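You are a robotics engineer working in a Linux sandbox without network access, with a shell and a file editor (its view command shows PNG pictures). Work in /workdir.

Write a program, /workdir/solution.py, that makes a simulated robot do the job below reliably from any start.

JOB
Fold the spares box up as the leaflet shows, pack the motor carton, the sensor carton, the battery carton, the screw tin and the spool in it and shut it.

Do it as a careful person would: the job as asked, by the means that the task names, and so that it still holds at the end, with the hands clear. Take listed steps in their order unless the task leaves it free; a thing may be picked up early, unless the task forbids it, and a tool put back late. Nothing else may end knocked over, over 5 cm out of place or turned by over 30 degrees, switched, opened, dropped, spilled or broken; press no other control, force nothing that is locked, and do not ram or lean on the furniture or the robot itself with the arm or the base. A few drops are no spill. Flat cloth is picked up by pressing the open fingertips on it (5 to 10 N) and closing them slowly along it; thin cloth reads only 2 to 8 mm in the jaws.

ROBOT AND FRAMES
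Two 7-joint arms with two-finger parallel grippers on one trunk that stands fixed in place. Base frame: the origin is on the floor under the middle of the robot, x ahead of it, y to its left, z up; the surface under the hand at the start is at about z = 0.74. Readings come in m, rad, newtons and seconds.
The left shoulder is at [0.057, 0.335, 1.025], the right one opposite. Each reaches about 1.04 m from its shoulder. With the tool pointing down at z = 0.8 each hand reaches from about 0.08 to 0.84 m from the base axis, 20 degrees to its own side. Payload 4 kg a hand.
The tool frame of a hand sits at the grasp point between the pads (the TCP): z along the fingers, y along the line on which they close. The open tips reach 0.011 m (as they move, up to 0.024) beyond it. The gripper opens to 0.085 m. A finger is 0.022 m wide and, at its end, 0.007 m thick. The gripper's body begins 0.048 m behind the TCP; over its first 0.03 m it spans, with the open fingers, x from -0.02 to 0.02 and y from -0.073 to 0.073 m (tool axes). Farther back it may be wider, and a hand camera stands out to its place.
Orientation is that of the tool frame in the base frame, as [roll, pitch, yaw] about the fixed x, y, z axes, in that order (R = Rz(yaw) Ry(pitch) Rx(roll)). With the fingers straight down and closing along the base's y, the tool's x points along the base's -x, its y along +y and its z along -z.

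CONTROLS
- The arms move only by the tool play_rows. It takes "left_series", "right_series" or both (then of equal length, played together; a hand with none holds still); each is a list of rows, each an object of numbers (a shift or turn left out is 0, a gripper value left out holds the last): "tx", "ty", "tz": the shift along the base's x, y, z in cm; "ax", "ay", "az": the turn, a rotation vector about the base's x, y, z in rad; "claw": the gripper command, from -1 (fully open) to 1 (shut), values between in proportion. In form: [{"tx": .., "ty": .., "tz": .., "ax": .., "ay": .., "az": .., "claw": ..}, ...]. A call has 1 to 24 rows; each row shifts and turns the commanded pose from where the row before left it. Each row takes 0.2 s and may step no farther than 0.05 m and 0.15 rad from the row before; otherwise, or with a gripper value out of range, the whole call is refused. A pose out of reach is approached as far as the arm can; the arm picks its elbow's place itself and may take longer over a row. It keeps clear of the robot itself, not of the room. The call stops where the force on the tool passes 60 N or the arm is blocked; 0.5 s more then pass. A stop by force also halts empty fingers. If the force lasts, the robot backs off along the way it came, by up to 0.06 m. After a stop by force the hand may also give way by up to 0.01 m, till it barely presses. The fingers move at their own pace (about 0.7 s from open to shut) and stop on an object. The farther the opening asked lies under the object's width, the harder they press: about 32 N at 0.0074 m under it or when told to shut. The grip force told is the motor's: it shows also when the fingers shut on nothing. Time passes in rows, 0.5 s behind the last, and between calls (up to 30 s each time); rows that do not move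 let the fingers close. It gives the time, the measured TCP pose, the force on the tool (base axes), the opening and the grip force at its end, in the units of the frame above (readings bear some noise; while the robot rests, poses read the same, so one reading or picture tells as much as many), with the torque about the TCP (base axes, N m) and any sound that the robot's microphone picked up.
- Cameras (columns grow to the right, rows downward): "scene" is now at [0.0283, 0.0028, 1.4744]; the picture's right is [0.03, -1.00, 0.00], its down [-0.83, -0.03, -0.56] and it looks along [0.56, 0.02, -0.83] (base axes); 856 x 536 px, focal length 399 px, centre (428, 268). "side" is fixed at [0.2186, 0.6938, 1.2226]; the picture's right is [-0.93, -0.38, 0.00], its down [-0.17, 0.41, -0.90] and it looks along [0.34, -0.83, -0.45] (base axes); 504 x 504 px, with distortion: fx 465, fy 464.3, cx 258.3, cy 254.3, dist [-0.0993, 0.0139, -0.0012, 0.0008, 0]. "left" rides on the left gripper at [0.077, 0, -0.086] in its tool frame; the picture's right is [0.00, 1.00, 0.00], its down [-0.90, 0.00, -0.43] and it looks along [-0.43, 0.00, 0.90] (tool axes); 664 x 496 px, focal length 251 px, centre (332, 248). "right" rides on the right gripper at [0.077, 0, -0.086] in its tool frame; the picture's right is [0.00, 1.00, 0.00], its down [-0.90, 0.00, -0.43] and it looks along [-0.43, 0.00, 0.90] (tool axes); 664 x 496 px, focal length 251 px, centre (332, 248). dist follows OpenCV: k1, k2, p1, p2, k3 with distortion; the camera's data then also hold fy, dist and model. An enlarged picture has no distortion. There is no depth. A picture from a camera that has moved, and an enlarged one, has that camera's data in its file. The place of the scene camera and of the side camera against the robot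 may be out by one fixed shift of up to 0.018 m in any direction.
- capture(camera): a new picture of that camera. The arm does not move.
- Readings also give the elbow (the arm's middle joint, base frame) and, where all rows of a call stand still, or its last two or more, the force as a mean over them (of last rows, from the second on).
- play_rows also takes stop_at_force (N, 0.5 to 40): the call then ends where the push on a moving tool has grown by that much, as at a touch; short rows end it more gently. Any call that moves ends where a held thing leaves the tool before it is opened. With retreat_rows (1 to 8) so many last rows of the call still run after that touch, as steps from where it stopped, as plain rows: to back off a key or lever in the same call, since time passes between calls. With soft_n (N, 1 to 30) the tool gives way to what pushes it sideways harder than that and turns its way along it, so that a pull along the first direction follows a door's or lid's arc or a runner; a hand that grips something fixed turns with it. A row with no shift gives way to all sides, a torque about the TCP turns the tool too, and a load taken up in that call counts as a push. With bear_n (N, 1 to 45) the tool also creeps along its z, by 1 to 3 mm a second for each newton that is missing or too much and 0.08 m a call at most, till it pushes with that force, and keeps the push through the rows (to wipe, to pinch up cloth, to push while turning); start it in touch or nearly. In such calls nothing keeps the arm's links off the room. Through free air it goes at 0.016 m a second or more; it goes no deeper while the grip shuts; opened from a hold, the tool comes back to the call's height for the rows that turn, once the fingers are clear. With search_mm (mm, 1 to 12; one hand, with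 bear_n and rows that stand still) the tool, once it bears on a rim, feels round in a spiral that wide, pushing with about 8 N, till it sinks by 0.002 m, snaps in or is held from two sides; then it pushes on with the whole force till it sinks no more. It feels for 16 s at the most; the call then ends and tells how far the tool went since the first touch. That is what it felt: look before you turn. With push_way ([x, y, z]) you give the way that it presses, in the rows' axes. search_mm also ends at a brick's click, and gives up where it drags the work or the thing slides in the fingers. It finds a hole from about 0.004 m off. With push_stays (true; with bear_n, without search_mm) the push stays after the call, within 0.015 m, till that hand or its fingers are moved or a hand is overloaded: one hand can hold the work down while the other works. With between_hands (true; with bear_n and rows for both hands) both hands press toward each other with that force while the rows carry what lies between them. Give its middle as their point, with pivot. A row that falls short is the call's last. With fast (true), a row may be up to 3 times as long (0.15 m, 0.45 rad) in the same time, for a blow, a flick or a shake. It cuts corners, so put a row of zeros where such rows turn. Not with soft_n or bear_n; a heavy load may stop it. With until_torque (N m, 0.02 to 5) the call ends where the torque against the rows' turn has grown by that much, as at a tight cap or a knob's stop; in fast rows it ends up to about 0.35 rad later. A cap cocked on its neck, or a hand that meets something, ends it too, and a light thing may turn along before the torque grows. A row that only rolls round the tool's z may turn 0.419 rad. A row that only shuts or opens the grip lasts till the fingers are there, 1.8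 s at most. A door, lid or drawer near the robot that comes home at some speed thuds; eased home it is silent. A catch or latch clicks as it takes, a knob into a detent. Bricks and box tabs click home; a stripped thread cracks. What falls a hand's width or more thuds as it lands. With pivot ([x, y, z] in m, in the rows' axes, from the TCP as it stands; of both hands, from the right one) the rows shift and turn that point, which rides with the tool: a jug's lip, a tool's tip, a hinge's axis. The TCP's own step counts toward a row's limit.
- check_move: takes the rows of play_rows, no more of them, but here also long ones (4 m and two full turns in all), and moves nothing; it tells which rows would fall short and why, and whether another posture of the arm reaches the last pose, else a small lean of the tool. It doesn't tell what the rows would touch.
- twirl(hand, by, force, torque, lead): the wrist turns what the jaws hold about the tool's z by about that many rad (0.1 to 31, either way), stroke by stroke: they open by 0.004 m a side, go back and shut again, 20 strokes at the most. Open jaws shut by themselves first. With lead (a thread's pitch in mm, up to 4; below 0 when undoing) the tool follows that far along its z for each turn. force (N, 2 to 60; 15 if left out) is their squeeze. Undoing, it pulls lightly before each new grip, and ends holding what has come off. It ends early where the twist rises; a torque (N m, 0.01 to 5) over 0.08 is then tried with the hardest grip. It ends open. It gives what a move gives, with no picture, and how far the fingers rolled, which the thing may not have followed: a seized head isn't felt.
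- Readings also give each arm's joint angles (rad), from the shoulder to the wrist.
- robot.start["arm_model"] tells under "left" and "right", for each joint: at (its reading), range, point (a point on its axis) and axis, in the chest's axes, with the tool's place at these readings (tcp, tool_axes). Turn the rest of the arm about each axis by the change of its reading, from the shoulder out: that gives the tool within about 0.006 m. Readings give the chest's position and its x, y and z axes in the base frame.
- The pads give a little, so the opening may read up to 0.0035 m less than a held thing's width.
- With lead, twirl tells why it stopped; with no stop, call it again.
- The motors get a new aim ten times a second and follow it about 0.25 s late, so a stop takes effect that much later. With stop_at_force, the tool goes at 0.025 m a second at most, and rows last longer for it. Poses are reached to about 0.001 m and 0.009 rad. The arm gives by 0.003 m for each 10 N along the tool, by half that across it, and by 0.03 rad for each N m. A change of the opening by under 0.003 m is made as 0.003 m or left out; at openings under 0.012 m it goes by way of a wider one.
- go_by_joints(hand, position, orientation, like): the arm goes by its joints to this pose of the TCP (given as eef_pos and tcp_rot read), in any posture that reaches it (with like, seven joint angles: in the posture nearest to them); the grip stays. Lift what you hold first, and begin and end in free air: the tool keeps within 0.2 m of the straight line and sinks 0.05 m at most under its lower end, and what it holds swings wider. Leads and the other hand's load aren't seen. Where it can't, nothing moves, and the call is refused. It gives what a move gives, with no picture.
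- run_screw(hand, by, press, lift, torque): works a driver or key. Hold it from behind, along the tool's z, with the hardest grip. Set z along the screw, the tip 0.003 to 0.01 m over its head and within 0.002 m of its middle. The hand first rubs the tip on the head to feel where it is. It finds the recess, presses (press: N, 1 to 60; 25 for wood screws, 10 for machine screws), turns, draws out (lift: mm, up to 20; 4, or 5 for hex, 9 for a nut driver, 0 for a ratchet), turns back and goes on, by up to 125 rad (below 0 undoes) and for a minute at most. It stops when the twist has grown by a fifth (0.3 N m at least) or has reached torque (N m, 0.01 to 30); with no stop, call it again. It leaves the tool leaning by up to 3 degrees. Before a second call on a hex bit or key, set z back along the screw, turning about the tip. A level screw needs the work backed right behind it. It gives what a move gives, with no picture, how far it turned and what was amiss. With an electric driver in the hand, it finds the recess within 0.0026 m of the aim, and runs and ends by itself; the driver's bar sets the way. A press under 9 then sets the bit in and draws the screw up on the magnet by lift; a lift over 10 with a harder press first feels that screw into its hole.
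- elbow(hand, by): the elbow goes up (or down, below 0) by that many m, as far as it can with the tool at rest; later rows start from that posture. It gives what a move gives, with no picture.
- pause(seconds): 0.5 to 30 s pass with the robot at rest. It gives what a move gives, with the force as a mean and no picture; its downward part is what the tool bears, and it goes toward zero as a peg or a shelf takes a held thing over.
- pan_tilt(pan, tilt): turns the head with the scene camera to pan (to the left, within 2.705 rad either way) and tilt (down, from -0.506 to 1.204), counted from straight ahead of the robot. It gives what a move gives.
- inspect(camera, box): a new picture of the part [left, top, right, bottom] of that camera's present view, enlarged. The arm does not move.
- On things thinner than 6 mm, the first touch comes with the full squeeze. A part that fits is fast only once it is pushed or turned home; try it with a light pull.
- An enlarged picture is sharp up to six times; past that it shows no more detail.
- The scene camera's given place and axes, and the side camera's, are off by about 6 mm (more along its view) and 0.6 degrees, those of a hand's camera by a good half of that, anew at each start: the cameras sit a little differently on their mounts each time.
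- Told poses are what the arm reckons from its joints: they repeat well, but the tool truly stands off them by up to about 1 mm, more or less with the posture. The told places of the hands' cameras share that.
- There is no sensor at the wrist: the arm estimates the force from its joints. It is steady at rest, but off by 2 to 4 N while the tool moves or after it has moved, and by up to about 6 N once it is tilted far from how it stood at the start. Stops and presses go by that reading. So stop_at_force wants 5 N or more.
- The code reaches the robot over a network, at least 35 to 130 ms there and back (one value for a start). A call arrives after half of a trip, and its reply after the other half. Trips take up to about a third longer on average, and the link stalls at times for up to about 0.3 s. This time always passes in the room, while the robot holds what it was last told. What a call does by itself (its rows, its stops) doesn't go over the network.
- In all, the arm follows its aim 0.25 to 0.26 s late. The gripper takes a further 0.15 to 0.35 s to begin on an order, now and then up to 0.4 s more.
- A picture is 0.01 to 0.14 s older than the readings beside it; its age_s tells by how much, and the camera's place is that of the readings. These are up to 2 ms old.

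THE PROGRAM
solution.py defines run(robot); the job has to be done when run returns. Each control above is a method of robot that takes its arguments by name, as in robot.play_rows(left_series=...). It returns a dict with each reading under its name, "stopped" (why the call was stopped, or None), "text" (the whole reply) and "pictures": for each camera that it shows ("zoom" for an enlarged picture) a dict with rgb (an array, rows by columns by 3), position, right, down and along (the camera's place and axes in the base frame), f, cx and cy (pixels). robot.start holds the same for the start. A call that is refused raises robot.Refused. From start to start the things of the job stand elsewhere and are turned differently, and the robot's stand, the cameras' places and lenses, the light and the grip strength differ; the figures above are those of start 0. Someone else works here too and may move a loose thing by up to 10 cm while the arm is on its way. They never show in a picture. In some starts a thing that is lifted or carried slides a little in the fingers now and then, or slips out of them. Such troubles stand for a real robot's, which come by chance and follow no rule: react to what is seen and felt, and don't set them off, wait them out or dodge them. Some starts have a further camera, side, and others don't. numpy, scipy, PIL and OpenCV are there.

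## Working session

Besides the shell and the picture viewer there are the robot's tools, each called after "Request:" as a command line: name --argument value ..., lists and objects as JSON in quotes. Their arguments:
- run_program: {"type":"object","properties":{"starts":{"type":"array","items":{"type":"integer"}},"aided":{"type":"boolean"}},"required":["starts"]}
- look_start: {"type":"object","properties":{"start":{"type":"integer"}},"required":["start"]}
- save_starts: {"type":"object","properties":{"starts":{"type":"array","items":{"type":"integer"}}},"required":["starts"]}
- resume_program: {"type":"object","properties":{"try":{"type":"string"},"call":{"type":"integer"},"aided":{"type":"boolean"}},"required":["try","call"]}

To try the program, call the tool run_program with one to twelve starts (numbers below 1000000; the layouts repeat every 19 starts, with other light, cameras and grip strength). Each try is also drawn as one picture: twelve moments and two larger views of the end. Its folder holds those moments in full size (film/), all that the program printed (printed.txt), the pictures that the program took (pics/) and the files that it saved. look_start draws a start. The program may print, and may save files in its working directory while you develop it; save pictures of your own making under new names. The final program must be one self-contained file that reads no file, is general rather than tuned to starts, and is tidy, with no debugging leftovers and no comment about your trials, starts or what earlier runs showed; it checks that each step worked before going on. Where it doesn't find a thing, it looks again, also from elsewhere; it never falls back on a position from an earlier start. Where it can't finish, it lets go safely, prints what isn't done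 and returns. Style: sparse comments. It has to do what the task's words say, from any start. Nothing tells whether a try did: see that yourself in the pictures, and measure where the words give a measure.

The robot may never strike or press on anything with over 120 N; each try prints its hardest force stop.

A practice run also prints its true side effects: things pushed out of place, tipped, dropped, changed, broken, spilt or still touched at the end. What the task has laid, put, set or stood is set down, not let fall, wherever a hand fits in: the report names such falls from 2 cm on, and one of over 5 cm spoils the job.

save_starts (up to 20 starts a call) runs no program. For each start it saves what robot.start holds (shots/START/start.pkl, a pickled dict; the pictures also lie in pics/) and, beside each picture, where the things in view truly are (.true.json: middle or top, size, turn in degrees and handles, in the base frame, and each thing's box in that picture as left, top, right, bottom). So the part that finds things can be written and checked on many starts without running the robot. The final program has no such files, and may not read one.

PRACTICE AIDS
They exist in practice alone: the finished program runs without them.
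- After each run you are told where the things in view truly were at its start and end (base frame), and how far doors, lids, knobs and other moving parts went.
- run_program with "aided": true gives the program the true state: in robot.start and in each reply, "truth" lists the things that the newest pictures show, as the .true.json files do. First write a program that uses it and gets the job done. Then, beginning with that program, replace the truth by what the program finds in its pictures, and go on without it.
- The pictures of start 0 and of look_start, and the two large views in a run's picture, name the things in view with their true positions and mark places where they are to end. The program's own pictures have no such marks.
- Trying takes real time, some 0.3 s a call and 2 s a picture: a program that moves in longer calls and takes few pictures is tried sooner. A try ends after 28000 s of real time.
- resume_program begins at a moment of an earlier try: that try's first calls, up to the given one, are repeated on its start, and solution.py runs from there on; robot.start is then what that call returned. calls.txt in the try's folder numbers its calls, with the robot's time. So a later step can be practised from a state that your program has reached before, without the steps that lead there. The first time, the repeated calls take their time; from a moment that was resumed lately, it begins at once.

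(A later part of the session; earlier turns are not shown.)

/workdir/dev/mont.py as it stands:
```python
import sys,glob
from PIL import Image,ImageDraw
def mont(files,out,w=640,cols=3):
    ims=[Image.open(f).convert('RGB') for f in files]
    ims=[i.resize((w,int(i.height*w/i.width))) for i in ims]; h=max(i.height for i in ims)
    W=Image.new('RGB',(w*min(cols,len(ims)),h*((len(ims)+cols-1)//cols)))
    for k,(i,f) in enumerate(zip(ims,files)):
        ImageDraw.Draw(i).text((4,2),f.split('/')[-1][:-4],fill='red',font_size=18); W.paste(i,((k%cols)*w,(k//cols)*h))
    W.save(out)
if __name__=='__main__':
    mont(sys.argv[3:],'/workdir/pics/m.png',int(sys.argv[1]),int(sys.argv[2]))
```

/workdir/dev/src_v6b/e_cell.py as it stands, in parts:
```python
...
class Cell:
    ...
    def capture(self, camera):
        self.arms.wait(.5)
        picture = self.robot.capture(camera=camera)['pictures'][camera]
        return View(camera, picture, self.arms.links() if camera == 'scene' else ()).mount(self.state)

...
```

Request:
resume_program --try "056_start20" --call 333 --aided true

```text
start 20: the program ran to its end; ended at 1184 s after 274 calls; force stops 0; side effects: kit screws was dropped, not set down; kit sensor was dropped, not set down; sensor carton was let fall 13 cm into its place; screw tin was let fall 12 cm into its place; picture: runs/089_start20/film.png
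truly, at the start (base frame, m): spares box middle [0.382, -0.108, 0.741], turned -1.0 degrees; motor carton middle [0.587, 0.038, 0.75], turned 0.0 degrees; spares box inside top [0.382, -0.106, 0.743], turned -1.0 degrees; sensor carton middle [0.613, 0.122, 0.749], turned -84.0 degrees; battery carton middle [0.629, -0.086, 0.748], turned -96.0 degrees; screw tin middle [0.678, 0.04, 0.748], turned 67.0 degrees; spool middle [0.582, -0.202, 0.749], turned -131.0 degrees; spares box right front ear middle [0.496, -0.212, 0.741], turned to -0.0 degrees (shut 90.0, open 0.0); spares box right lid wing middle [0.489, 0.09, 0.741], turned to 0.0 degrees (shut 90.0, open 0.0); contact cleaner bottle middle [0.525, -0.408, 0.79], turned -90.0 degrees; spares box lid flap middle [0.385, 0.179, 0.741], turned to 0.0 degrees (shut 90.0, open 0.0); glue remover bottle middle [0.465, -0.408, 0.777], turned -90.0 degrees; spares box wall top middle [0.38, -0.236, 0.741], turned to -0.0 degrees (shut 90.0, open 0.0); spares box inner wall middle [0.38, -0.263, 0.741], turned to 0.0 degrees (shut 90.0, open 0.0); spares box front wall middle [0.381, -0.209, 0.741], turned to -0.0 degrees (shut 90.0, open 0.0); alcohol bottle middle [0.403, -0.408, 0.786], turned -90.0 degrees
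truly, at the end (base frame, m): spares box middle [0.425, -0.021, 0.741], turned 2.0 degrees; motor carton middle [0.389, -0.051, 0.753], turned -178.0 degrees; spares box inside top [0.425, -0.02, 0.743], turned 2.0 degrees; sensor carton middle [0.47, 0.01, 0.752], turned -178.0 degrees; battery carton middle [0.462, -0.044, 0.751], turned -178.0 degrees; screw tin middle [0.467, 0.044, 0.762], turned 2.0 degrees; spool middle [0.414, 0.017, 0.752], turned 133.0 degrees; alcohol bottle middle [0.403, -0.408, 0.786], turned -90.0 degrees; glue remover bottle middle [0.465, -0.408, 0.777], turned -90.0 degrees; flux bottle middle [0.342, -0.408, 0.772], turned -90.0 degrees; contact cleaner bottle middle [0.525, -0.408, 0.79], turned -90.0 degrees; lens fluid bottle middle [0.285, -0.408, 0.781], turned -90.0 degrees; main controller module middle [0.525, 0.497, 0.746], turned -90.0 degrees; cleaning caddy middle [0.37, -0.6, 0.754], turned -90.0 degrees; motor driver module middle [0.587, 0.51, 0.75], turned -90.0 degrees; blue cloth middle [0.559, -0.599, 0.75], its own corners [[0.497, -0.461, 0.741], [0.496, -0.747, 0.741], [0.639, -0.738, 0.741], [0.61, -0.447, 0.743]], 45% lying open
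truly, parts that move: spares box right front ear turns from 90 (shut) to 0 (open) degrees: -0 at the start, -14.2 to 146.9 on the way, 89.6 at the end; spares box right lid wing turns from 90 (shut) to 0 (open) degrees: 0 at the start, 0 to 169.3 on the way, 99.5 at the end; spares box lid flap turns from 90 (shut) to 0 (open) degrees: 0 at the start, 0 to 106.3 on the way, 87.3 at the end; spares box wall top turns from 90 (shut) to 0 (open) degrees: -0 at the start, -0 to 94.5 on the way, 92.7 at the end; spares box inner wall turns from 90 (shut) to 0 (open) degrees: 0 at the start, 0 to 123.3 on the way, 86.4 at the end; spares box front wall turns from 90 (shut) to 0 (open) degrees: -0 at the start, -0.1 to 91.1 on the way, 89.4 at the end; spares box left lid wing turns from 90 (shut) to 0 (open) degrees: 0 at the start, 0 to 168 on the way, 100.4 at the end; spares box lid turns from 90 (shut) to 0 (open) degrees: 0 at the start, -3.6 to 92.3 on the way, 92.3 at the end
  !! 344 ['heard: thud']
SLIP motor  at [-72.  12. 164.] -> [-24.  14.  13.] True
  !! 385 ['heard: thud']
SLIP sensor at [-76.  32. 164.] -> [-22.  47.  12.] True
SLIP batter at [-93. -86. 104.] -> [ -78. -120.    8.] True
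  !! 515 ['heard: thud']
SLIP screw  at [-65.  36. 163.] -> [-45.  68.  22.] True
  traced 532 screw  [-43.  65.   3.] true [-45.  67.  22.] 11x38 askew True grasp False
SLIP spool at [-74. -77. 103.] -> [ -72. -155.    9.] True
  traced 581 screw  [-43.  65.   3.] true [-45.  67.  22.] 11x38 askew True grasp False
  !! 598 ['stopped in row 3 (left hand): the held thing left the tool; the commanded pose is now the measured one']
tight 431l7 463l7 519l7 547l7
14:333 15:371 16:431 17:504 18:532 19:571 20:581
END 21 call 607 x=425 y=-21 ya=2 fe-=90 wi-=100 fl=87 to=93 in=86 fr=89 wi+=100 li=92 be+=89 ba=87 si-=90 be-=89 si+=90 fe+=90
```

```bash
cd /workdir; ls runs/088_start31/pics/*.png | xargs -n1 basename | tail -52 | head -14 | tr '\n' ' '; sed -n 463,476p runs/088_start31/calls.txt | tr '\n' ';'; P=runs/088_start31/pics; L=$(ls $P/*.png | tail -52 | head -14 | grep -E "right|left" ); python3 dev/mont.py 420 4 $L
```

```text
457_zoom.png 460_right.png 468_zoom.png 471_zoom.png 472_zoom.png 473_zoom.png 474_zoom.png 475_zoom.png 476_zoom.png 477_zoom.png 478_zoom.png 482_right.png 490_zoom.png 493_zoom.png 463 938.2 s inspect;464 939.7 s inspect;465 941.4 s inspect;466 945.5 s play_rows;467 946.6 s pause;468 946.6 s capture;469 947.9 s play_rows;470 949.5 s play_rows;471 950.9 s play_rows;472 952.2 s play_rows;473 953.5 s play_rows;474 957.5 s play_rows;475 957.6 s inspect;476 959.1 s inspect;
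```

View /workdir/pics/m.png

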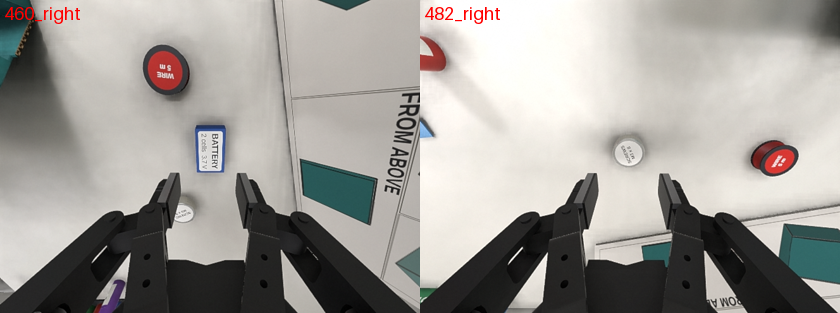

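```bash
cd /workdir; cat > solution.py <<'E'
def run(robot):
    def show(r):
        t=[t for t in r.get('truth') or [] if t['name']=='spool']
        print([round(v,4) for v in r['right_eef_pos']],r['right_width'],r['right_finger_force'],t and t[0]['centre'])
    show(robot.start)
    show(robot.capture(camera='right'))
    for w in (37.5,34.5,34.5): show(robot.play_rows(right_series=[dict(claw=1-2*w/85.2)]))
E
```

```text
(no output)
```

Request:
resume_program --try "088_start31" --call 470 --aided true

```text
start 31: the program crashed; ended at 950 s after 1 calls; force stops 0; side effects: kit battery was dropped, not set down; battery carton was let fall 7 cm into its place; picture: runs/090_start31/film.png
truly, at the start (base frame, m): spares box middle [0.431, -0.111, 0.741], turned -169.0 degrees; motor carton middle [0.636, 0.09, 0.75], turned 80.0 degrees; spares box inside top [0.431, -0.112, 0.743], turned -169.0 degrees; sensor carton middle [0.502, 0.135, 0.749], turned -91.0 degrees; battery carton middle [0.673, -0.168, 0.748], turned -94.0 degrees; screw tin middle [0.626, -0.261, 0.748], turned -158.0 degrees; spool middle [0.636, -0.082, 0.749], turned 170.0 degrees; spares box lid middle [0.467, -0.304, 0.741], turned to 0.0 degrees (shut 90.0, open 0.0); spares box back wall middle [0.449, -0.21, 0.741], turned to -0.0 degrees (shut 90.0, open 0.0); spares box left lid wing middle [0.571, -0.287, 0.741], turned to 0.0 degrees (shut 90.0, open 0.0); spares box right lid wing middle [0.364, -0.326, 0.741], turned to 0.0 degrees (shut 90.0, open 0.0); spares box lid flap middle [0.484, -0.393, 0.741], turned to 0.0 degrees (shut 90.0, open 0.0); contact cleaner bottle middle [0.525, -0.458, 0.79], turned -90.0 degrees; spares box left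 back ear middle [0.563, -0.188, 0.741], turned to 0.0 degrees (shut 90.0, open 0.0); glue remover bottle middle [0.465, -0.458, 0.777], turned -90.0 degrees; spares box left front ear middle [0.525, 0.011, 0.741], turned to -0.0 degrees (shut 90.0, open 0.0)
truly, at the end (base frame, m): spares box middle [0.431, 0.049, 0.741], turned 179.0 degrees; motor carton middle [0.423, 0.076, 0.757], turned -1.0 degrees; spares box inside top [0.431, 0.047, 0.743], turned 179.0 degrees; sensor carton middle [0.477, 0.018, 0.752], turned 1.0 degrees; battery carton middle [0.482, 0.052, 0.751], turned 0.0 degrees; screw tin middle [0.376, 0.023, 0.751], turned -156.0 degrees; spool middle [0.574, -0.059, 0.749], turned 171.0 degrees; spares box left lid wing middle [0.514, -0.106, 0.838], turned to 98.0 degrees (shut 90.0, open 0.0); spares box left back ear middle [0.495, -0.026, 0.766], turned to 86.4 degrees (shut 90.0, open 0.0); spares box left side middle [0.522, 0.048, 0.766], turned to 89.6 degrees (shut 90.0, open 0.0); spares box back wall middle [0.43, -0.045, 0.758], turned to 42.4 degrees (shut 90.0, open 0.0); spares box lid middle [0.429, -0.116, 0.822], turned to 0.1 degrees (shut 90.0, open 0.0); leaflet middle [0.851, -0.094, 0.873], turned -76.0 degrees; spares box lid flap middle [0.429, -0.164, 0.89], turned to 58.2 degrees (shut 90.0, open 0.0); spares box right back ear middle [0.365, -0.025, 0.766], turned to 87.1 degrees (shut 90.0, open 0.0); main controller module middle [0.525, 0.447, 0.746], turned -90.0 degrees
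truly, parts that move: spares box lid turns from 90 (shut) to 0 (open) degrees: 0 at the start, 0 to 0.2 on the way, 0.1 at the end; spares box back wall turns from 90 (shut) to 0 (open) degrees: -0 at the start, -0 to 43.1 on the way, 42.4 at the end; spares box left lid wing turns from 90 (shut) to 0 (open) degrees: 0 at the start, 0 to 98 on the way, 98 at the end; spares box right lid wing turns from 90 (shut) to 0 (open) degrees: 0 at the start, 0 to 99.7 on the way, 99.7 at the end; spares box lid flap turns from 90 (shut) to 0 (open) degrees: 0 at the start, 0 to 58.2 on the way, 58.2 at the end; spares box left back ear turns from 90 (shut) to 0 (open) degrees: 0 at the start, 0 to 86.5 on the way, 86.4 at the end; spares box left front ear turns from 90 (shut) to 0 (open) degrees: -0 at the start, -0 to -0 on the way, -0 at the end; spares box left side turns from 90 (shut) to 0 (open) degrees: 89.6 at the start, 89.5 to 89.6 on the way, 89.6 at the end
[0.6332, -0.0818, 0.7662] 0.054 0.1 [0.574, -0.059, 0.749]
Traceback (most recent call last):
  File "solution.py", line 6, in run
    show(robot.capture(camera='right'))
    ~~~~^^^^^^^^^^^^^^^^^^^^^^^^^^^^^^^
  File "solution.py", line 4, in show
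    print([round(v,4) for v in r['right_eef_pos']],r['right_width'],r['right_finger_force'],t and t[0]['centre'])
                               ~^^^^^^^^^^^^^^^^^
KeyError: 'right_eef_pos'
```

```bash
cd /workdir; python3 build.py final=1; awk 'length>120' solution.py; python3 -m pyflakes solution.py 2>/dev/null; wc -l solution.py; cp solution.py dev/final_v6.py; rm -rf dev/src_v6; cp -r src dev/src_v6; sed -n '/^class Spare/,/^def make_spares/p;/    def stray/,/return None/p' src/c_things.py; sed -n '/    def pack(self/,/hand, width, slot/p' src/f_job.py
```

```text
1570 solution.py
class Spare:
    """A spare lies label up, unless it has fallen. 'slot' is its place in the box, clear of the lid's wings."""

    def __init__(self, name, size, colour, label, slot, label_colours=None):
        self.name, self.slot = name, np.array([*slot, 2 * CARD])
        length, width, height = size
        self.lies = [Lie(size, label, label_colours or {1.3: colour}),
                     Lie(size, (length - .5, width - .5), {-1.3: colour}),
                     Lie(size, (length - 3, width - 3), {-1.3: colour}) if length == width else
                     Lie((length, height, width), (length, height), {-1.8: colour})]
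        self.place, self.yaw, self.lie, self.fallen, self.tried = None, 0, self.lies[0], False, []

    def match(self, view, middle, span):
        """The best match within 'span' of 'middle'."""
        return max((lie.match(view, middle, span) for lie in self.lies[:2 + self.fallen]), key=lambda m: m.score)

    @property
    def askew(self):
        return self.lie not in self.lies

    @property
    def doubtful(self):
        return self.fallen and len(self.tried) > 0

    def fill(self, middle, size, yaw):
        """Takes a spare that lies in none of its usual ways for a block that fills its outline from above."""
        flat = self.lies[0]
        if (size[0] < size[1]) != flat.round:
            size, yaw = size[::-1], yaw + 90
        if flat.round:
            size = size[0] if size[0] < .8 * flat.width else flat.width, flat.width
        size = np.minimum(size, 73)
        self.place, self.yaw, self.lie = np.array([*middle, 2 * CARD]), yaw, Lie((*size, 30), size, {})

    def points(self):
        lie, steps = self.lie, np.linspace(-.5, .5, 9)
        foot = lie.normals[::3] * lie.width / 2 if lie.round else grid(steps * lie.length, steps[::2] * lie.width, 0)
        foot = self.place + foot.reshape(-1, 3) @ turn(Z * self.yaw).T
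        return np.r_[foot, foot + lie.height * Z]


def make_spares():
    def stray(self, view, spare, middle, span, others):
        """The rectangle round the largest patch near 'middle' that has the spare's colour and is no other thing."""
        card, foreign = box_shapes(view.state), morph(self.taken | ~self.top, cv2.MORPH_DILATE, 3, 3)
        borders = silhouette(view, [panel[[i - 1, i]] for panel in card for i in range(len(panel))])
        free = view.shows(GRID) & ~teal_cells(view) & ~morph(borders, cv2.MORPH_DILATE, 3, 3)
        colour = next(iter(spare.lies[0].colours.values()))
        odd = free & (colour(view.logs(GRID)) > .5)
        if colour is silver:
            odd &= (marks(view, free & ~foreign) | silhouette(view, card)) & ~silhouette(view, others)
        odd = morph(morph(odd, cv2.MORPH_CLOSE, 13, 13), cv2.MORPH_OPEN, 5, 5)
        count, labels = cv2.connectedComponents(odd.astype(np.uint8))
        patches = [GRID[labels == k] for k in range(1, count) if not foreign[labels == k].any()]
        for patch in sorted(patches, key=lambda p: norm(p - middle).min()):
            points = view.ground(view.project(patch), 25)
            rectangle = cv2.minAreaRect(points[:, :2].astype(np.float32))
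            if 22 < max(rectangle[1]) < 1.45 * spare.lies[0].length and norm(points - middle).min() < span:
                return rectangle
        return None
    def pack(self, spare):
        self.track(self.unsure)
        if self.state['tipped']:
            self.set_down()
        self.glance([s for s in self.spares if s is not spare and self.packed(s)])
        self.find([spare])
        if self.packed(spare) and (len(spare.tried) > 3 or not (self.plan_grasp(spare) or self.support(spare))):
            spare.tried = []
            return
        for _ in range(3):
            self.pick(spare)
            if self.arms.grasp.handy:
                break
            self.set_aside()
        else:
            raise Failed(f'the {spare.name} does not lie handy')
        hand, width, slot = self.arms.grasp.hand, self.arms.grasp.hand.aim.width, self.slot(spare)
```

Request:
run_program --starts '[385,394,400,402,404,406,408,409,411,413,415,416]' --aided false

```text
start 385: the program ran to its end; ended at 1063 s after 506 calls; force stops 0; side effects: none; picture: runs/091_start385/film.png
truly, at the start (base frame, m): spares box middle [0.385, 0.132, 0.741], turned -171.0 degrees; motor carton middle [0.58, 0.267, 0.75], turned 94.0 degrees; spares box inside top [0.385, 0.13, 0.743], turned -171.0 degrees; sensor carton middle [0.632, 0.085, 0.749], turned 19.0 degrees; battery carton middle [0.603, -0.121, 0.748], turned -153.0 degrees; screw tin middle [0.608, -0.055, 0.748], turned -101.0 degrees; spool middle [0.622, 0.011, 0.749], turned 171.0 degrees; contact cleaner bottle middle [0.525, -0.308, 0.79], turned -90.0 degrees; glue remover bottle middle [0.465, -0.308, 0.777], turned -90.0 degrees; spares box left front ear middle [0.483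, 0.251, 0.741], turned to -0.0 degrees (shut 90.0, open 0.0); spares box lid flap middle [0.431, -0.152, 0.741], turned to 0.0 degrees (shut 90.0, open 0.0); alcohol bottle middle [0.403, -0.308, 0.786], turned -90.0 degrees; spares box left lid wing middle [0.521, -0.048, 0.741], turned to 0.0 degrees (shut 90.0, open 0.0); spares box lid middle [0.416, -0.062, 0.741], turned to 0.0 degrees (shut 90.0, open 0.0); spares box inner wall middle [0.36, 0.285, 0.741], turned to 0.0 degrees (shut 90.0, open 0.0); spares box wall top middle [0.364, 0.258, 0.741], turned to -0.0 degrees (shut 90.0, open 0.0)
truly, at the end (base frame, m): spares box middle [0.426, 0.111, 0.741], turned -180.0 degrees; motor carton middle [0.391, 0.14, 0.753], turned 180.0 degrees; spares box inside top [0.426, 0.11, 0.743], turned -180.0 degrees; sensor carton middle [0.471, 0.082, 0.752], turned 0.0 degrees; battery carton middle [0.466, 0.134, 0.751], turned 0.0 degrees; screw tin middle [0.374, 0.083, 0.751], turned -39.0 degrees; spool middle [0.421, 0.073, 0.752], turned 169.0 degrees; alcohol bottle middle [0.403, -0.308, 0.786], turned -90.0 degrees; glue remover bottle middle [0.465, -0.308, 0.777], turned -90.0 degrees; cleaning caddy middle [0.37, -0.5, 0.754], turned -90.0 degrees; flux bottle middle [0.342, -0.308, 0.772], turned -90.0 degrees; contact cleaner bottle middle [0.525, -0.308, 0.79], turned -90.0 degrees; lens fluid bottle middle [0.285, -0.308, 0.781], turned -90.0 degrees; blue cloth middle [0.559, -0.499, 0.75], its own corners [[0.497, -0.361, 0.741], [0.496, -0.647, 0.741], [0.639, -0.638, 0.741], [0.61, -0.347, 0.743]], 45% lying open; spares box wall top middle [0.426, 0.185, 0.79], turned to 90.2 degrees (shut 90.0, open 0.0); spares box front wall middle [0.426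, 0.188, 0.766], turned to 89.4 degrees (shut 90.0, open 0.0)
truly, parts that move: spares box left front ear turns from 90 (shut) to 0 (open) degrees: -0 at the start, -13.4 to 147.8 on the way, 89.6 at the end; spares box lid flap turns from 90 (shut) to 0 (open) degrees: 0 at the start, 0 to 106 on the way, 87.9 at the end; spares box left lid wing turns from 90 (shut) to 0 (open) degrees: 0 at the start, 0 to 170.5 on the way, 102 at the end; spares box lid turns from 90 (shut) to 0 (open) degrees: 0 at the start, -0.7 to 91.6 on the way, 91.6 at the end; spares box inner wall turns from 90 (shut) to 0 (open) degrees: 0 at the start, 0 to 123.4 on the way, 89 at the end; spares box wall top turns from 90 (shut) to 0 (open) degrees: -0 at the start, -0 to 94.7 on the way, 90.2 at the end; spares box front wall turns from 90 (shut) to 0 (open) degrees: -0 at the start, -0.1 to 91 on the way, 89.4 at the end; spares box right front ear turns from 90 (shut) to 0 (open) degrees: -0 at the start, -24 to 148.3 on the way, 89.6 at the end
pack the motor carton: the motor carton is not in the fingers

start 394: the program ran to its end; ended at 1042 s after 489 calls; force stops 0; side effects: none; picture: runs/091_start394/film.png
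truly, at the start (base frame, m): spares box middle [0.399, 0.109, 0.741], turned 9.0 degrees; motor carton middle [0.583, 0.183, 0.75], turned -57.0 degrees; spares box inside top [0.398, 0.111, 0.743], turned 9.0 degrees; sensor carton middle [0.559, 0.276, 0.749], turned -115.0 degrees; battery carton middle [0.599, 0.045, 0.748], turned 126.0 degrees; screw tin middle [0.666, 0.215, 0.748], turned 113.0 degrees; spool middle [0.619, -0.041, 0.749], turned 130.0 degrees; contact cleaner bottle middle [0.525, -0.258, 0.79], turned -90.0 degrees; glue remover bottle middle [0.465, -0.258, 0.777], turned -90.0 degrees; spares box inner wall middle [0.423, -0.044, 0.741], turned to 0.0 degrees (shut 90.0, open 0.0); spares box right front ear middle [0.529, 0.026, 0.741], turned to -0.0 degrees (shut 90.0, open 0.0); spares box right lid wing middle [0.472, 0.322, 0.741], turned to 0.0 degrees (shut 90.0, open 0.0); spares box wall top middle [0.418, -0.018, 0.741], turned to -0.0 degrees (shut 90.0, open 0.0); alcohol bottle middle [0.403, -0.258, 0.786], turned -90.0 degrees; spares box front wall middle [0.414, 0.009, 0.741], turned to -0.0 degrees (shut 90.0, open 0.0); main controller module middle [0.525, 0.647, 0.746], turned -90.0 degrees
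truly, at the end (base frame, m): spares box middle [0.434, 0.078, 0.741], turned -1.0 degrees; motor carton middle [0.399, 0.053, 0.753], turned 179.0 degrees; spares box inside top [0.434, 0.079, 0.743], turned -1.0 degrees; sensor carton middle [0.481, 0.108, 0.752], turned 179.0 degrees; battery carton middle [0.474, 0.054, 0.751], turned 180.0 degrees; screw tin middle [0.381, 0.107, 0.751], turned 113.0 degrees; spool middle [0.427, 0.117, 0.752], turned 128.0 degrees; cleaning caddy middle [0.37, -0.45, 0.754], turned -90.0 degrees; alcohol bottle middle [0.403, -0.258, 0.786], turned -90.0 degrees; glue remover bottle middle [0.465, -0.258, 0.777], turned -90.0 degrees; flux bottle middle [0.342, -0.258, 0.772], turned -90.0 degrees; blue cloth middle [0.558, -0.449, 0.75], its own corners [[0.496, -0.311, 0.741], [0.496, -0.597, 0.741], [0.639, -0.588, 0.741], [0.61, -0.297, 0.743]], 45% lying open; contact cleaner bottle middle [0.525, -0.258, 0.79], turned -90.0 degrees; lens fluid bottle middle [0.285, -0.258, 0.781], turned -90.0 degrees; spares box back wall middle [0.436, 0.155, 0.766], turned to 87.4 degrees (shut 90.0, open 0.0); spares box left back ear middle [0.371, 0.152, 0.766], turned to 89.4 degrees (shut 90.0, open 0.0)
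truly, parts that move: spares box inner wall turns from 90 (shut) to 0 (open) degrees: 0 at the start, 0 to 123.6 on the way, 88.8 at the end; spares box right front ear turns from 90 (shut) to 0 (open) degrees: -0 at the start, -13.2 to 147.4 on the way, 89.6 at the end; spares box right lid wing turns from 90 (shut) to 0 (open) degrees: 0 at the start, 0 to 167.9 on the way, 100.3 at the end; spares box wall top turns from 90 (shut) to 0 (open) degrees: -0 at the start, -0 to 95 on the way, 90.3 at the end; spares box front wall turns from 90 (shut) to 0 (open) degrees: -0 at the start, -0.1 to 91 on the way, 89.4 at the end; spares box lid flap turns from 90 (shut) to 0 (open) degrees: 0 at the start, 0 to 105.6 on the way, 87.4 at the end; spares box lid turns from 90 (shut) to 0 (open) degrees: 0 at the start, -0.7 to 92.1 on the way, 92.1 at the end; spares box left back ear turns from 90 (shut) to 0 (open) degrees: 0 at the start, -22.7 to 148.9 on the way, 89.4 at the end

start 400: the program ran to its end; ended at 982 s after 488 calls; force stops 0; side effects: none; picture: runs/091_start400/film.png
truly, at the start (base frame, m): spares box middle [0.382, -0.108, 0.741], turned -1.0 degrees; motor carton middle [0.587, 0.038, 0.75], turned 0.0 degrees; spares box inside top [0.382, -0.106, 0.743], turned -1.0 degrees; sensor carton middle [0.613, 0.122, 0.749], turned -84.0 degrees; battery carton middle [0.629, -0.086, 0.748], turned -96.0 degrees; screw tin middle [0.678, 0.04, 0.748], turned 67.0 degrees; spool middle [0.582, -0.202, 0.749], turned -131.0 degrees; spares box right front ear middle [0.496, -0.212, 0.741], turned to -0.0 degrees (shut 90.0, open 0.0); spares box right lid wing middle [0.489, 0.09, 0.741], turned to 0.0 degrees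 (shut 90.0, open 0.0); spares box lid flap middle [0.385, 0.179, 0.741], turned to 0.0 degrees (shut 90.0, open 0.0); spares box right side middle [0.497, -0.109, 0.741], turned to 0.0 degrees (shut 90.0, open 0.0); spares box front wall middle [0.381, -0.209, 0.741], turned to -0.0 degrees (shut 90.0, open 0.0); spares box wall top middle [0.38, -0.236, 0.741], turned to -0.0 degrees (shut 90.0, open 0.0); contact cleaner bottle middle [0.525, -0.408, 0.79], turned -90.0 degrees; spares box inner wall middle [0.38, -0.263, 0.741], turned to 0.0 degrees (shut 90.0, open 0.0); spares box lid middle [0.384, 0.088, 0.741], turned to 0.0 degrees (shut 90.0, open 0.0)
truly, at the end (base frame, m): spares box middle [0.429, -0.041, 0.741], turned -1.0 degrees; motor carton middle [0.394, -0.067, 0.753], turned -1.0 degrees; spares box inside top [0.429, -0.039, 0.743], turned -1.0 degrees; sensor carton middle [0.477, -0.012, 0.752], turned -180.0 degrees; battery carton middle [0.466, -0.065, 0.751], turned -1.0 degrees; screw tin middle [0.376, -0.012, 0.751], turned 67.0 degrees; spool middle [0.421, -0.001, 0.752], turned -131.0 degrees; alcohol bottle middle [0.403, -0.408, 0.786], turned -90.0 degrees; glue remover bottle middle [0.465, -0.408, 0.777], turned -90.0 degrees; flux bottle middle [0.342, -0.408, 0.772], turned -90.0 degrees; contact cleaner bottle middle [0.525, -0.408, 0.79], turned -90.0 degrees; lens fluid bottle middle [0.285, -0.408, 0.781], turned -90.0 degrees; main controller module middle [0.525, 0.497, 0.746], turned -90.0 degrees; cleaning caddy middle [0.37, -0.6, 0.754], turned -90.0 degrees; motor driver module middle [0.587, 0.51, 0.75], turned -90.0 degrees; blue cloth middle [0.559, -0.599, 0.75], its own corners [[0.497, -0.461, 0.741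], [0.496, -0.747, 0.741], [0.639, -0.738, 0.741], [0.61, -0.447, 0.743]], 45% lying open
truly, parts that move: spares box right front ear turns from 90 (shut) to 0 (open) degrees: -0 at the start, -11.9 to 147.2 on the way, 89.6 at the end; spares box right lid wing turns from 90 (shut) to 0 (open) degrees: 0 at the start, 0 to 166.3 on the way, 99.3 at the end; spares box lid flap turns from 90 (shut) to 0 (open) degrees: 0 at the start, 0 to 105.4 on the way, 87.7 at the end; spares box right side turns from 90 (shut) to 0 (open) degrees: 0 at the start, 0 to 140.2 on the way, 89.7 at the end; spares box front wall turns from 90 (shut) to 0 (open) degrees: -0 at the start, -0 to 91.1 on the way, 89.4 at the end; spares box wall top turns from 90 (shut) to 0 (open) degrees: -0 at the start, -0.1 to 94.8 on the way, 90.8 at the end; spares box inner wall turns from 90 (shut) to 0 (open) degrees: 0 at the start, 0 to 121.6 on the way, 88.4 at the end; spares box lid turns from 90 (shut) to 0 (open) degrees: 0 at the start, -0.5 to 91.8 on the way, 91.8 at the end

start 402: the program ran to its end; ended at 962 s after 441 calls; force stops 0; side effects: none; picture: runs/091_start402/film.png
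truly, at the start (base frame, m): spares box middle [0.549, 0.092, 0.741], turned -168.0 degrees; motor carton middle [0.756, 0.037, 0.75], turned 105.0 degrees; spares box inside top [0.55, 0.091, 0.743], turned -168.0 degrees; sensor carton middle [0.778, 0.203, 0.749], turned 153.0 degrees; battery carton middle [0.803, 0.264, 0.748], turned -177.0 degrees; screw tin middle [0.769, -0.209, 0.748], turned 179.0 degrees; spool middle [0.803, -0.042, 0.749], turned 91.0 degrees; spares box right lid wing middle [0.488, -0.125, 0.741], turned to 0.0 degrees (shut 90.0, open 0.0); spares box right back ear middle [0.458, -0.03, 0.741], turned to 0.0 degrees (shut 90.0, open 0.0); spares box lid middle [0.591, -0.1, 0.741], turned to 0.0 degrees (shut 90.0, open 0.0); spares box back wall middle [0.571, -0.006, 0.741], turned to -0.0 degrees (shut 90.0, open 0.0); lens fluid bottle middle [0.435, -0.308, 0.781], turned -90.0 degrees; spares box right side middle [0.436, 0.068, 0.741], turned to 0.0 degrees (shut 90.0, open 0.0); spares box inner wall middle [0.517, 0.244, 0.741], turned to 0.0 degrees (shut 90.0, open 0.0); flux bottle middle [0.492, -0.308, 0.772], turned -90.0 degrees; spares box lid flap middle [0.61, -0.189, 0.741], turned to 0.0 degrees (shut 90.0, open 0.0)
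truly, at the end (base frame, m): spares box middle [0.534, 0.113, 0.741], turned -180.0 degrees; motor carton middle [0.499, 0.139, 0.753], turned 180.0 degrees; spares box inside top [0.534, 0.111, 0.743], turned -180.0 degrees; sensor carton middle [0.58, 0.085, 0.752], turned 1.0 degrees; battery carton middle [0.574, 0.138, 0.751], turned -179.0 degrees; screw tin middle [0.482, 0.085, 0.751], turned 180.0 degrees; spool middle [0.527, 0.073, 0.752], turned 95.0 degrees; lens fluid bottle middle [0.435, -0.308, 0.781], turned -90.0 degrees; flux bottle middle [0.492, -0.308, 0.772], turned -90.0 degrees; cleaning caddy middle [0.52, -0.5, 0.754], turned -90.0 degrees; alcohol bottle middle [0.553, -0.308, 0.786], turned -90.0 degrees; glue remover bottle middle [0.615, -0.308, 0.777], turned -90.0 degrees; spares box right front ear middle [0.471, 0.186, 0.766], turned to 89.6 degrees (shut 90.0, open 0.0); spares box wall top middle [0.534, 0.186, 0.79], turned to 88.4 degrees (shut 90.0, open 0.0); spares box front wall middle [0.534, 0.19, 0.766], turned to 89.4 degrees (shut 90.0, open 0.0); spares box lid flap middle [0.534, 0.178, 0.773], turned to 87.9 degrees (shut 90.0, open 0.0)
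truly, parts that move: spares box right lid wing turns from 90 (shut) to 0 (open) degrees: 0 at the start, 0 to 166.5 on the way, 99.5 at the end; spares box right back ear turns from 90 (shut) to 0 (open) degrees: 0 at the start, -18.8 to 149.3 on the way, 89.4 at the end; spares box lid turns from 90 (shut) to 0 (open) degrees: 0 at the start, -0.7 to 91.5 on the way, 91.5 at the end; spares box back wall turns from 90 (shut) to 0 (open) degrees: -0 at the start, -0.1 to 90.5 on the way, 87.3 at the end; spares box right side turns from 90 (shut) to 0 (open) degrees: 0 at the start, 0 to 142.8 on the way, 89.4 at the end; spares box inner wall turns from 90 (shut) to 0 (open) degrees: 0 at the start, 0 to 126.8 on the way, 90.8 at the end; spares box lid flap turns from 90 (shut) to 0 (open) degrees: 0 at the start, 0 to 106.4 on the way, 87.9 at the end; spares box wall top turns from 90 (shut) to 0 (open) degrees: -0 at the start, -0.1 to 92.4 on the way, 88.4 at the end

start 404: the program ran to its end; ended at 972 s after 478 calls; force stops 0; side effects: none; picture: runs/091_start404/film.png
truly, at the start (base frame, m): spares box middle [0.385, 0.131, 0.741], turned -171.0 degrees; motor carton middle [0.58, 0.267, 0.75], turned 94.0 degrees; spares box inside top [0.385, 0.13, 0.743], turned -171.0 degrees; sensor carton middle [0.632, 0.085, 0.749], turned 19.0 degrees; battery carton middle [0.603, -0.121, 0.748], turned -153.0 degrees; screw tin middle [0.608, -0.055, 0.748], turned -101.0 degrees; spool middle [0.622, 0.011, 0.749], turned 171.0 degrees; spares box lid flap middle [0.431, -0.152, 0.741], turned to 0.0 degrees (shut 90.0, open 0.0); spares box left front ear middle [0.483, 0.251, 0.741], turned to -0.0 degrees (shut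 90.0, open 0.0); spares box lid middle [0.416, -0.062, 0.741], turned to 0.0 degrees (shut 90.0, open 0.0); alcohol bottle middle [0.403, -0.308, 0.786], turned -90.0 degrees; contact cleaner bottle middle [0.525, -0.308, 0.79], turned -90.0 degrees; spares box left lid wing middle [0.521, -0.049, 0.741], turned to 0.0 degrees (shut 90.0, open 0.0); glue remover bottle middle [0.465, -0.308, 0.777], turned -90.0 degrees; spares box left side middle [0.499, 0.15, 0.741], turned to 0.0 degrees (shut 90.0, open 0.0); spares box front wall middle [0.369, 0.231, 0.741], turned to -0.0 degrees (shut 90.0, open 0.0)
truly, at the end (base frame, m): spares box middle [0.432, 0.125, 0.741], turned -179.0 degrees; motor carton middle [0.395, 0.151, 0.753], turned 1.0 degrees; spares box inside top [0.432, 0.124, 0.743], turned -179.0 degrees; sensor carton middle [0.479, 0.095, 0.752], turned 2.0 degrees; battery carton middle [0.472, 0.149, 0.751], turned 1.0 degrees; screw tin middle [0.381, 0.097, 0.751], turned -39.0 degrees; spool middle [0.423, 0.086, 0.752], turned 171.0 degrees; alcohol bottle middle [0.403, -0.308, 0.786], turned -90.0 degrees; glue remover bottle middle [0.465, -0.308, 0.777], turned -90.0 degrees; cleaning caddy middle [0.37, -0.5, 0.754], turned -90.0 degrees; flux bottle middle [0.342, -0.308, 0.772], turned -90.0 degrees; contact cleaner bottle middle [0.525, -0.308, 0.79], turned -90.0 degrees; lens fluid bottle middle [0.285, -0.308, 0.781], turned -90.0 degrees; blue cloth middle [0.558, -0.499, 0.75], its own corners [[0.496, -0.361, 0.741], [0.496, -0.647, 0.741], [0.639, -0.638, 0.741], [0.61, -0.347, 0.743]], 45% lying open; spares box wall top middle [0.431, 0.199, 0.79], turned to 88.3 degrees (shut 90.0, open 0.0); spares box front wall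 middle [0.43, 0.202, 0.766], turned to 89.4 degrees (shut 90.0, open 0.0)
truly, parts that move: spares box lid flap turns from 90 (shut) to 0 (open) degrees: 0 at the start, 0 to 104.9 on the way, 87 at the end; spares box left front ear turns from 90 (shut) to 0 (open) degrees: -0 at the start, -13.9 to 146.6 on the way, 89.6 at the end; spares box lid turns from 90 (shut) to 0 (open) degrees: 0 at the start, -0.6 to 92.6 on the way, 92.6 at the end; spares box left lid wing turns from 90 (shut) to 0 (open) degrees: 0 at the start, 0 to 167.3 on the way, 99.9 at the end; spares box left side turns from 90 (shut) to 0 (open) degrees: 0 at the start, 0 to 141.1 on the way, 89.3 at the end; spares box front wall turns from 90 (shut) to 0 (open) degrees: -0 at the start, -0.1 to 91.1 on the way, 89.4 at the end; spares box inner wall turns from 90 (shut) to 0 (open) degrees: 0 at the start, 0 to 123.1 on the way, 90.9 at the end; spares box wall top turns from 90 (shut) to 0 (open) degrees: -0 at the start, -0.2 to 92.7 on the way, 88.3 at the end

start 406: the program ran to its end; ended at 1042 s after 498 calls; force stops 0; side effects: none; picture: runs/091_start406/film.png
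truly, at the start (base frame, m): spares box middle [0.45, 0.058, 0.741], turned -6.0 degrees; motor carton middle [0.677, 0.179, 0.75], turned -5.0 degrees; spares box inside top [0.45, 0.059, 0.743], turned -6.0 degrees; sensor carton middle [0.756, 0.062, 0.749], turned -44.0 degrees; battery carton middle [0.755, 0.192, 0.748], turned -159.0 degrees; screw tin middle [0.678, -0.095, 0.748], turned 50.0 degrees; spool middle [0.602, -0.22, 0.749], turned -152.0 degrees; spares box right front ear middle [0.555, -0.056, 0.741], turned to -0.0 degrees (shut 90.0, open 0.0); spares box inner wall middle [0.434, -0.097, 0.741], turned to 0.0 degrees (shut 90.0, open 0.0); spares box back wall middle [0.46, 0.158, 0.741], turned to -0.0 degrees (shut 90.0, open 0.0); spares box lid middle [0.469, 0.253, 0.741], turned to -0.0 degrees (shut 90.0, open 0.0); spares box wall top middle [0.437, -0.07, 0.741], turned to 0.0 degrees (shut 90.0, open 0.0); spares box right lid wing middle [0.574, 0.245, 0.741], turned to 0.0 degrees (shut 90.0, open 0.0); spares box right back ear middle [0.575, 0.146, 0.741], turned to 0.0 degrees (shut 90.0, open 0.0); spares box front wall middle [0.44, -0.043, 0.741], turned to -0.0 degrees (shut 90.0, open 0.0); spares box lid flap middle [0.478, 0.343, 0.741], turned to -0.0 degrees (shut 90.0, open 0.0)
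truly, at the end (base frame, m): spares box middle [0.503, -0.003, 0.741], turned 0.0 degrees; motor carton middle [0.467, -0.03, 0.753], turned 179.0 degrees; spares box inside top [0.503, -0.001, 0.743], turned 0.0 degrees; sensor carton middle [0.547, 0.026, 0.752], turned -1.0 degrees; battery carton middle [0.542, -0.026, 0.751], turned 180.0 degrees; screw tin middle [0.45, 0.025, 0.751], turned 52.0 degrees; spool middle [0.496, 0.036, 0.752], turned -152.0 degrees; lens fluid bottle middle [0.385, -0.408, 0.781], turned -90.0 degrees; flux bottle middle [0.442, -0.408, 0.772], turned -90.0 degrees; alcohol bottle middle [0.503, -0.408, 0.786], turned -90.0 degrees; glue remover bottle middle [0.565, -0.408, 0.777], turned -90.0 degrees; contact cleaner bottle middle [0.625, -0.408, 0.79], turned -90.0 degrees; cleaning caddy middle [0.47, -0.6, 0.754], turned -90.0 degrees; main controller module middle [0.625, 0.497, 0.746], turned -90.0 degrees; motor driver module middle [0.687, 0.51, 0.75], turned -90.0 degrees; blue cloth middle [0.659, -0.599, 0.75], its own corners [[0.597, -0.461, 0.741], [0.596, -0.747, 0.741], [0.739, -0.738, 0.741], [0.71, -0.447, 0.743]], 45% lying open
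truly, parts that move: spares box right front ear turns from 90 (shut) to 0 (open) degrees: -0 at the start, -12.3 to 146.4 on the way, 89.6 at the end; spares box inner wall turns from 90 (shut) to 0 (open) degrees: 0 at the start, 0 to 125.3 on the way, 88.5 at the end; spares box back wall turns from 90 (shut) to 0 (open) degrees: -0 at the start, -0.1 to 90.5 on the way, 87.4 at the end; spares box lid turns from 90 (shut) to 0 (open) degrees: -0 at the start, -0.7 to 92.3 on the way, 92.3 at the end; spares box wall top turns from 90 (shut) to 0 (open) degrees: 0 at the start, 0 to 95 on the way, 90.7 at the end; spares box right lid wing turns from 90 (shut) to 0 (open) degrees: 0 at the start, 0 to 167 on the way, 99.9 at the end; spares box right back ear turns from 90 (shut) to 0 (open) degrees: 0 at the start, -12.2 to 147.9 on the way, 89.4 at the end; spares box front wall turns from 90 (shut) to 0 (open) degrees: -0 at the start, -0.1 to 91.9 on the way, 89.4 at the end
make room: the motor carton is not in the fingers

start 408: the program ran to its end; ended at 976 s after 453 calls; force stops 0; side effects: none; picture: runs/091_start408/film.png
truly, at the start (base frame, m): spares box middle [0.44, -0.064, 0.741], turned -163.0 degrees; motor carton middle [0.709, 0.142, 0.75], turned 155.0 degrees; spares box inside top [0.441, -0.065, 0.743], turned -163.0 degrees; sensor carton middle [0.661, -0.013, 0.749], turned -153.0 degrees; battery carton middle [0.591, 0.091, 0.748], turned 91.0 degrees; screw tin middle [0.691, -0.127, 0.748], turned -35.0 degrees; spool middle [0.672, -0.346, 0.749], turned 116.0 degrees; spares box left front ear middle [0.52, 0.069, 0.741], turned to -0.0 degrees (shut 90.0, open 0.0); spares box inner wall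 middle [0.394, 0.084, 0.741], turned to 0.0 degrees (shut 90.0, open 0.0); spares box wall top middle [0.402, 0.059, 0.741], turned to -0.0 degrees (shut 90.0, open 0.0); spares box front wall middle [0.41, 0.033, 0.741], turned to -0.0 degrees (shut 90.0, open 0.0); spares box left side middle [0.551, -0.029, 0.741], turned to 0.0 degrees (shut 90.0, open 0.0); spares box lid middle [0.499, -0.251, 0.741], turned to 0.0 degrees (shut 90.0, open 0.0); spares box back wall middle [0.47, -0.16, 0.741], turned to -0.0 degrees (shut 90.0, open 0.0); spares box right lid wing middle [0.399, -0.285, 0.741], turned to 0.0 degrees (shut 90.0, open 0.0); spares box lid flap middle [0.526, -0.338, 0.741], turned to 0.0 degrees (shut 90.0, open 0.0)
truly, at the end (base frame, m): spares box middle [0.452, 0.069, 0.741], turned -178.0 degrees; motor carton middle [0.416, 0.093, 0.753], turned 2.0 degrees; spares box inside top [0.452, 0.068, 0.743], turned -178.0 degrees; sensor carton middle [0.499, 0.04, 0.752], turned -178.0 degrees; battery carton middle [0.49, 0.094, 0.751], turned 3.0 degrees; screw tin middle [0.401, 0.04, 0.751], turned -32.0 degrees; spool middle [0.448, 0.029, 0.752], turned 119.0 degrees; alcohol bottle middle [0.453, -0.458, 0.786], turned -90.0 degrees; flux bottle middle [0.392, -0.458, 0.772], turned -90.0 degrees; lens fluid bottle middle [0.335, -0.458, 0.781], turned -90.0 degrees; glue remover bottle middle [0.515, -0.458, 0.777], turned -90.0 degrees; contact cleaner bottle middle [0.575, -0.458, 0.79], turned -90.0 degrees; main controller module middle [0.575, 0.447, 0.746], turned -90.0 degrees; cleaning caddy middle [0.42, -0.65, 0.754], turned -90.0 degrees; motor driver module middle [0.637, 0.46, 0.75], turned -90.0 degrees; spares box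 wall top middle [0.449, 0.143, 0.79], turned to 89.8 degrees (shut 90.0, open 0.0)
truly, parts that move: spares box left front ear turns from 90 (shut) to 0 (open) degrees: -0 at the start, -13.1 to 148.3 on the way, 89.6 at the end; spares box inner wall turns from 90 (shut) to 0 (open) degrees: 0 at the start, 0 to 124.2 on the way, 89.4 at the end; spares box wall top turns from 90 (shut) to 0 (open) degrees: -0 at the start, -0 to 94.2 on the way, 89.8 at the end; spares box front wall turns from 90 (shut) to 0 (open) degrees: -0 at the start, -0 to 91.1 on the way, 89.4 at the end; spares box left side turns from 90 (shut) to 0 (open) degrees: 0 at the start, 0 to 140.8 on the way, 89.6 at the end; spares box lid turns from 90 (shut) to 0 (open) degrees: 0 at the start, -0.7 to 91.9 on the way, 91.9 at the end; spares box back wall turns from 90 (shut) to 0 (open) degrees: -0 at the start, -0.1 to 90.5 on the way, 87.3 at the end; spares box right lid wing turns from 90 (shut) to 0 (open) degrees: 0 at the start, 0 to 166.4 on the way, 99.6 at the end

start 409: the program ran to its end; ended at 978 s after 457 calls; force stops 0; side effects: none; picture: runs/091_start409/film.png
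truly, at the start (base frame, m): spares box middle [0.506, 0.062, 0.741], turned 152.0 degrees; motor carton middle [0.758, 0.182, 0.75], turned -111.0 degrees; spares box inside top [0.505, 0.06, 0.743], turned 152.0 degrees; sensor carton middle [0.671, 0.229, 0.749], turned 1.0 degrees; battery carton middle [0.744, 0.071, 0.748], turned -54.0 degrees; screw tin middle [0.664, -0.081, 0.748], turned 34.0 degrees; spool middle [0.738, -0.157, 0.749], turned -86.0 degrees; spares box right front ear middle [0.451, 0.206, 0.741], turned to -0.0 degrees (shut 90.0, open 0.0); spares box wall top middle [0.565, 0.175, 0.741], turned to -0.0 degrees (shut 90.0, open 0.0); spares box front wall middle [0.553, 0.151, 0.741], turned to -0.0 degrees (shut 90.0, open 0.0); spares box inner wall middle [0.578, 0.199, 0.741], turned to -0.0 degrees (shut 90.0, open 0.0); spares box right side middle [0.403, 0.116, 0.741], turned to 0.0 degrees (shut 90.0, open 0.0); spares box left front ear middle [0.655, 0.098, 0.741], turned to -0.0 degrees (shut 90.0, open 0.0); spares box lid middle [0.414, -0.112, 0.741], turned to -0.0 degrees (shut 90.0, open 0.0); spares box left lid wing middle [0.506, -0.164, 0.741], turned to 0.0 degrees (shut 90.0, open 0.0); spares box lid flap middle [0.372, -0.192, 0.741], turned to 0.0 degrees (shut 90.0, open 0.0)
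truly, at the end (base frame, m): spares box middle [0.497, 0.068, 0.741], turned -180.0 degrees; motor carton middle [0.462, 0.094, 0.753], turned 180.0 degrees; spares box inside top [0.497, 0.066, 0.743], turned -180.0 degrees; sensor carton middle [0.543, 0.037, 0.752], turned -1.0 degrees; battery carton middle [0.536, 0.09, 0.751], turned -1.0 degrees; screw tin middle [0.446, 0.041, 0.751], turned 95.0 degrees; spool middle [0.491, 0.029, 0.752], turned -86.0 degrees; lens fluid bottle middle [0.385, -0.358, 0.781], turned -90.0 degrees; flux bottle middle [0.442, -0.358, 0.772], turned -90.0 degrees; alcohol bottle middle [0.503, -0.358, 0.786], turned -90.0 degrees; glue remover bottle middle [0.565, -0.358, 0.777], turned -90.0 degrees; cleaning caddy middle [0.47, -0.55, 0.754], turned -90.0 degrees; contact cleaner bottle middle [0.625, -0.358, 0.79], turned -90.0 degrees; main controller module middle [0.625, 0.547, 0.746], turned -90.0 degrees; spares box wall top middle [0.497, 0.141, 0.79], turned to 88.4 degrees (shut 90.0, open 0.0); spares box right front ear middle [0.435, 0.141, 0.766], turned to 89.6 degrees (shut 90.0, open 0.0)
truly, parts that move: spares box right front ear turns from 90 (shut) to 0 (open) degrees: -0 at the start, -22.6 to 147.3 on the way, 89.6 at the end; spares box wall top turns from 90 (shut) to 0 (open) degrees: -0 at the start, -0 to 93.1 on the way, 88.4 at the end; spares box front wall turns from 90 (shut) to 0 (open) degrees: -0 at the start, -0.1 to 91.1 on the way, 89.4 at the end; spares box inner wall turns from 90 (shut) to 0 (open) degrees: -0 at the start, -0 to 123.2 on the way, 90.7 at the end; spares box right side turns from 90 (shut) to 0 (open) degrees: 0 at the start, 0 to 144.2 on the way, 89.5 at the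 end; spares box left front ear turns from 90 (shut) to 0 (open) degrees: -0 at the start, -10.5 to 147.5 on the way, 89.6 at the end; spares box lid turns from 90 (shut) to 0 (open) degrees: -0 at the start, -0.6 to 92.6 on the way, 92.6 at the end; spares box left lid wing turns from 90 (shut) to 0 (open) degrees: 0 at the start, 0 to 166.9 on the way, 99.7 at the end

start 411: the program ran to its end; ended at 934 s after 453 calls; force stops 0; side effects: none; picture: runs/091_start411/film.png
truly, at the start (base frame, m): spares box middle [0.431, -0.111, 0.741], turned -169.0 degrees; motor carton middle [0.636, 0.09, 0.75], turned 80.0 degrees; spares box inside top [0.431, -0.112, 0.743], turned -169.0 degrees; sensor carton middle [0.502, 0.135, 0.749], turned -91.0 degrees; battery carton middle [0.673, -0.168, 0.748], turned -94.0 degrees; screw tin middle [0.626, -0.261, 0.748], turned -158.0 degrees; spool middle [0.636, -0.082, 0.749], turned 170.0 degrees; spares box back wall middle [0.449, -0.21, 0.741], turned to -0.0 degrees (shut 90.0, open 0.0); spares box lid middle [0.467, -0.304, 0.741], turned to 0.0 degrees (shut 90.0, open 0.0); spares box left front ear middle [0.525, 0.011, 0.741], turned to -0.0 degrees (shut 90.0, open 0.0); spares box left back ear middle [0.563, -0.188, 0.741], turned to 0.0 degrees (shut 90.0, open 0.0); spares box left lid wing middle [0.571, -0.287, 0.741], turned to 0.0 degrees (shut 90.0, open 0.0); spares box inner wall middle [0.402, 0.042, 0.741], turned to 0.0 degrees (shut 90.0, open 0.0); spares box wall top middle [0.407, 0.015, 0.741], turned to -0.0 degrees (shut 90.0, open 0.0); spares box right lid wing middle [0.364, -0.326, 0.741], turned to 0.0 degrees (shut 90.0, open 0.0); spares box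 right back ear middle [0.336, -0.231, 0.741], turned to 0.0 degrees (shut 90.0, open 0.0)
truly, at the end (base frame, m): spares box middle [0.438, 0.078, 0.741], turned -178.0 degrees; motor carton middle [0.403, 0.104, 0.753], turned 2.0 degrees; spares box inside top [0.438, 0.076, 0.743], turned -178.0 degrees; sensor carton middle [0.487, 0.05, 0.752], turned -178.0 degrees; battery carton middle [0.477, 0.102, 0.751], turned 2.0 degrees; screw tin middle [0.387, 0.048, 0.751], turned -156.0 degrees; spool middle [0.433, 0.037, 0.752], turned -159.0 degrees; alcohol bottle middle [0.403, -0.458, 0.786], turned -90.0 degrees; glue remover bottle middle [0.465, -0.458, 0.777], turned -90.0 degrees; flux bottle middle [0.342, -0.458, 0.772], turned -90.0 degrees; contact cleaner bottle middle [0.525, -0.458, 0.79], turned -90.0 degrees; lens fluid bottle middle [0.285, -0.458, 0.781], turned -90.0 degrees; main controller module middle [0.525, 0.447, 0.746], turned -90.0 degrees; motor driver module middle [0.587, 0.46, 0.75], turned -90.0 degrees; cleaning caddy middle [0.37, -0.65, 0.754], turned -90.0 degrees; spares box wall top middle [0.436, 0.151, 0.79], turned to 90.2 degrees (shut 90.0, open 0.0)
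truly, parts that move: spares box back wall turns from 90 (shut) to 0 (open) degrees: -0 at the start, -0.1 to 90.5 on the way, 87.3 at the end; spares box lid turns from 90 (shut) to 0 (open) degrees: 0 at the start, -0.7 to 91.4 on the way, 91.4 at the end; spares box left front ear turns from 90 (shut) to 0 (open) degrees: -0 at the start, -14.2 to 145.9 on the way, 89.6 at the end; spares box left back ear turns from 90 (shut) to 0 (open) degrees: 0 at the start, -14.1 to 148.1 on the way, 89.4 at the end; spares box left lid wing turns from 90 (shut) to 0 (open) degrees: 0 at the start, 0 to 167.3 on the way, 100 at the end; spares box inner wall turns from 90 (shut) to 0 (open) degrees: 0 at the start, 0 to 122.7 on the way, 89 at the end; spares box wall top turns from 90 (shut) to 0 (open) degrees: -0 at the start, -0 to 94.6 on the way, 90.2 at the end; spares box right lid wing turns from 90 (shut) to 0 (open) degrees: 0 at the start, 0 to 167 on the way, 99.9 at the end

start 413: the program ran to its end; ended at 1025 s after 502 calls; force stops 0; side effects: none; picture: runs/091_start413/film.png
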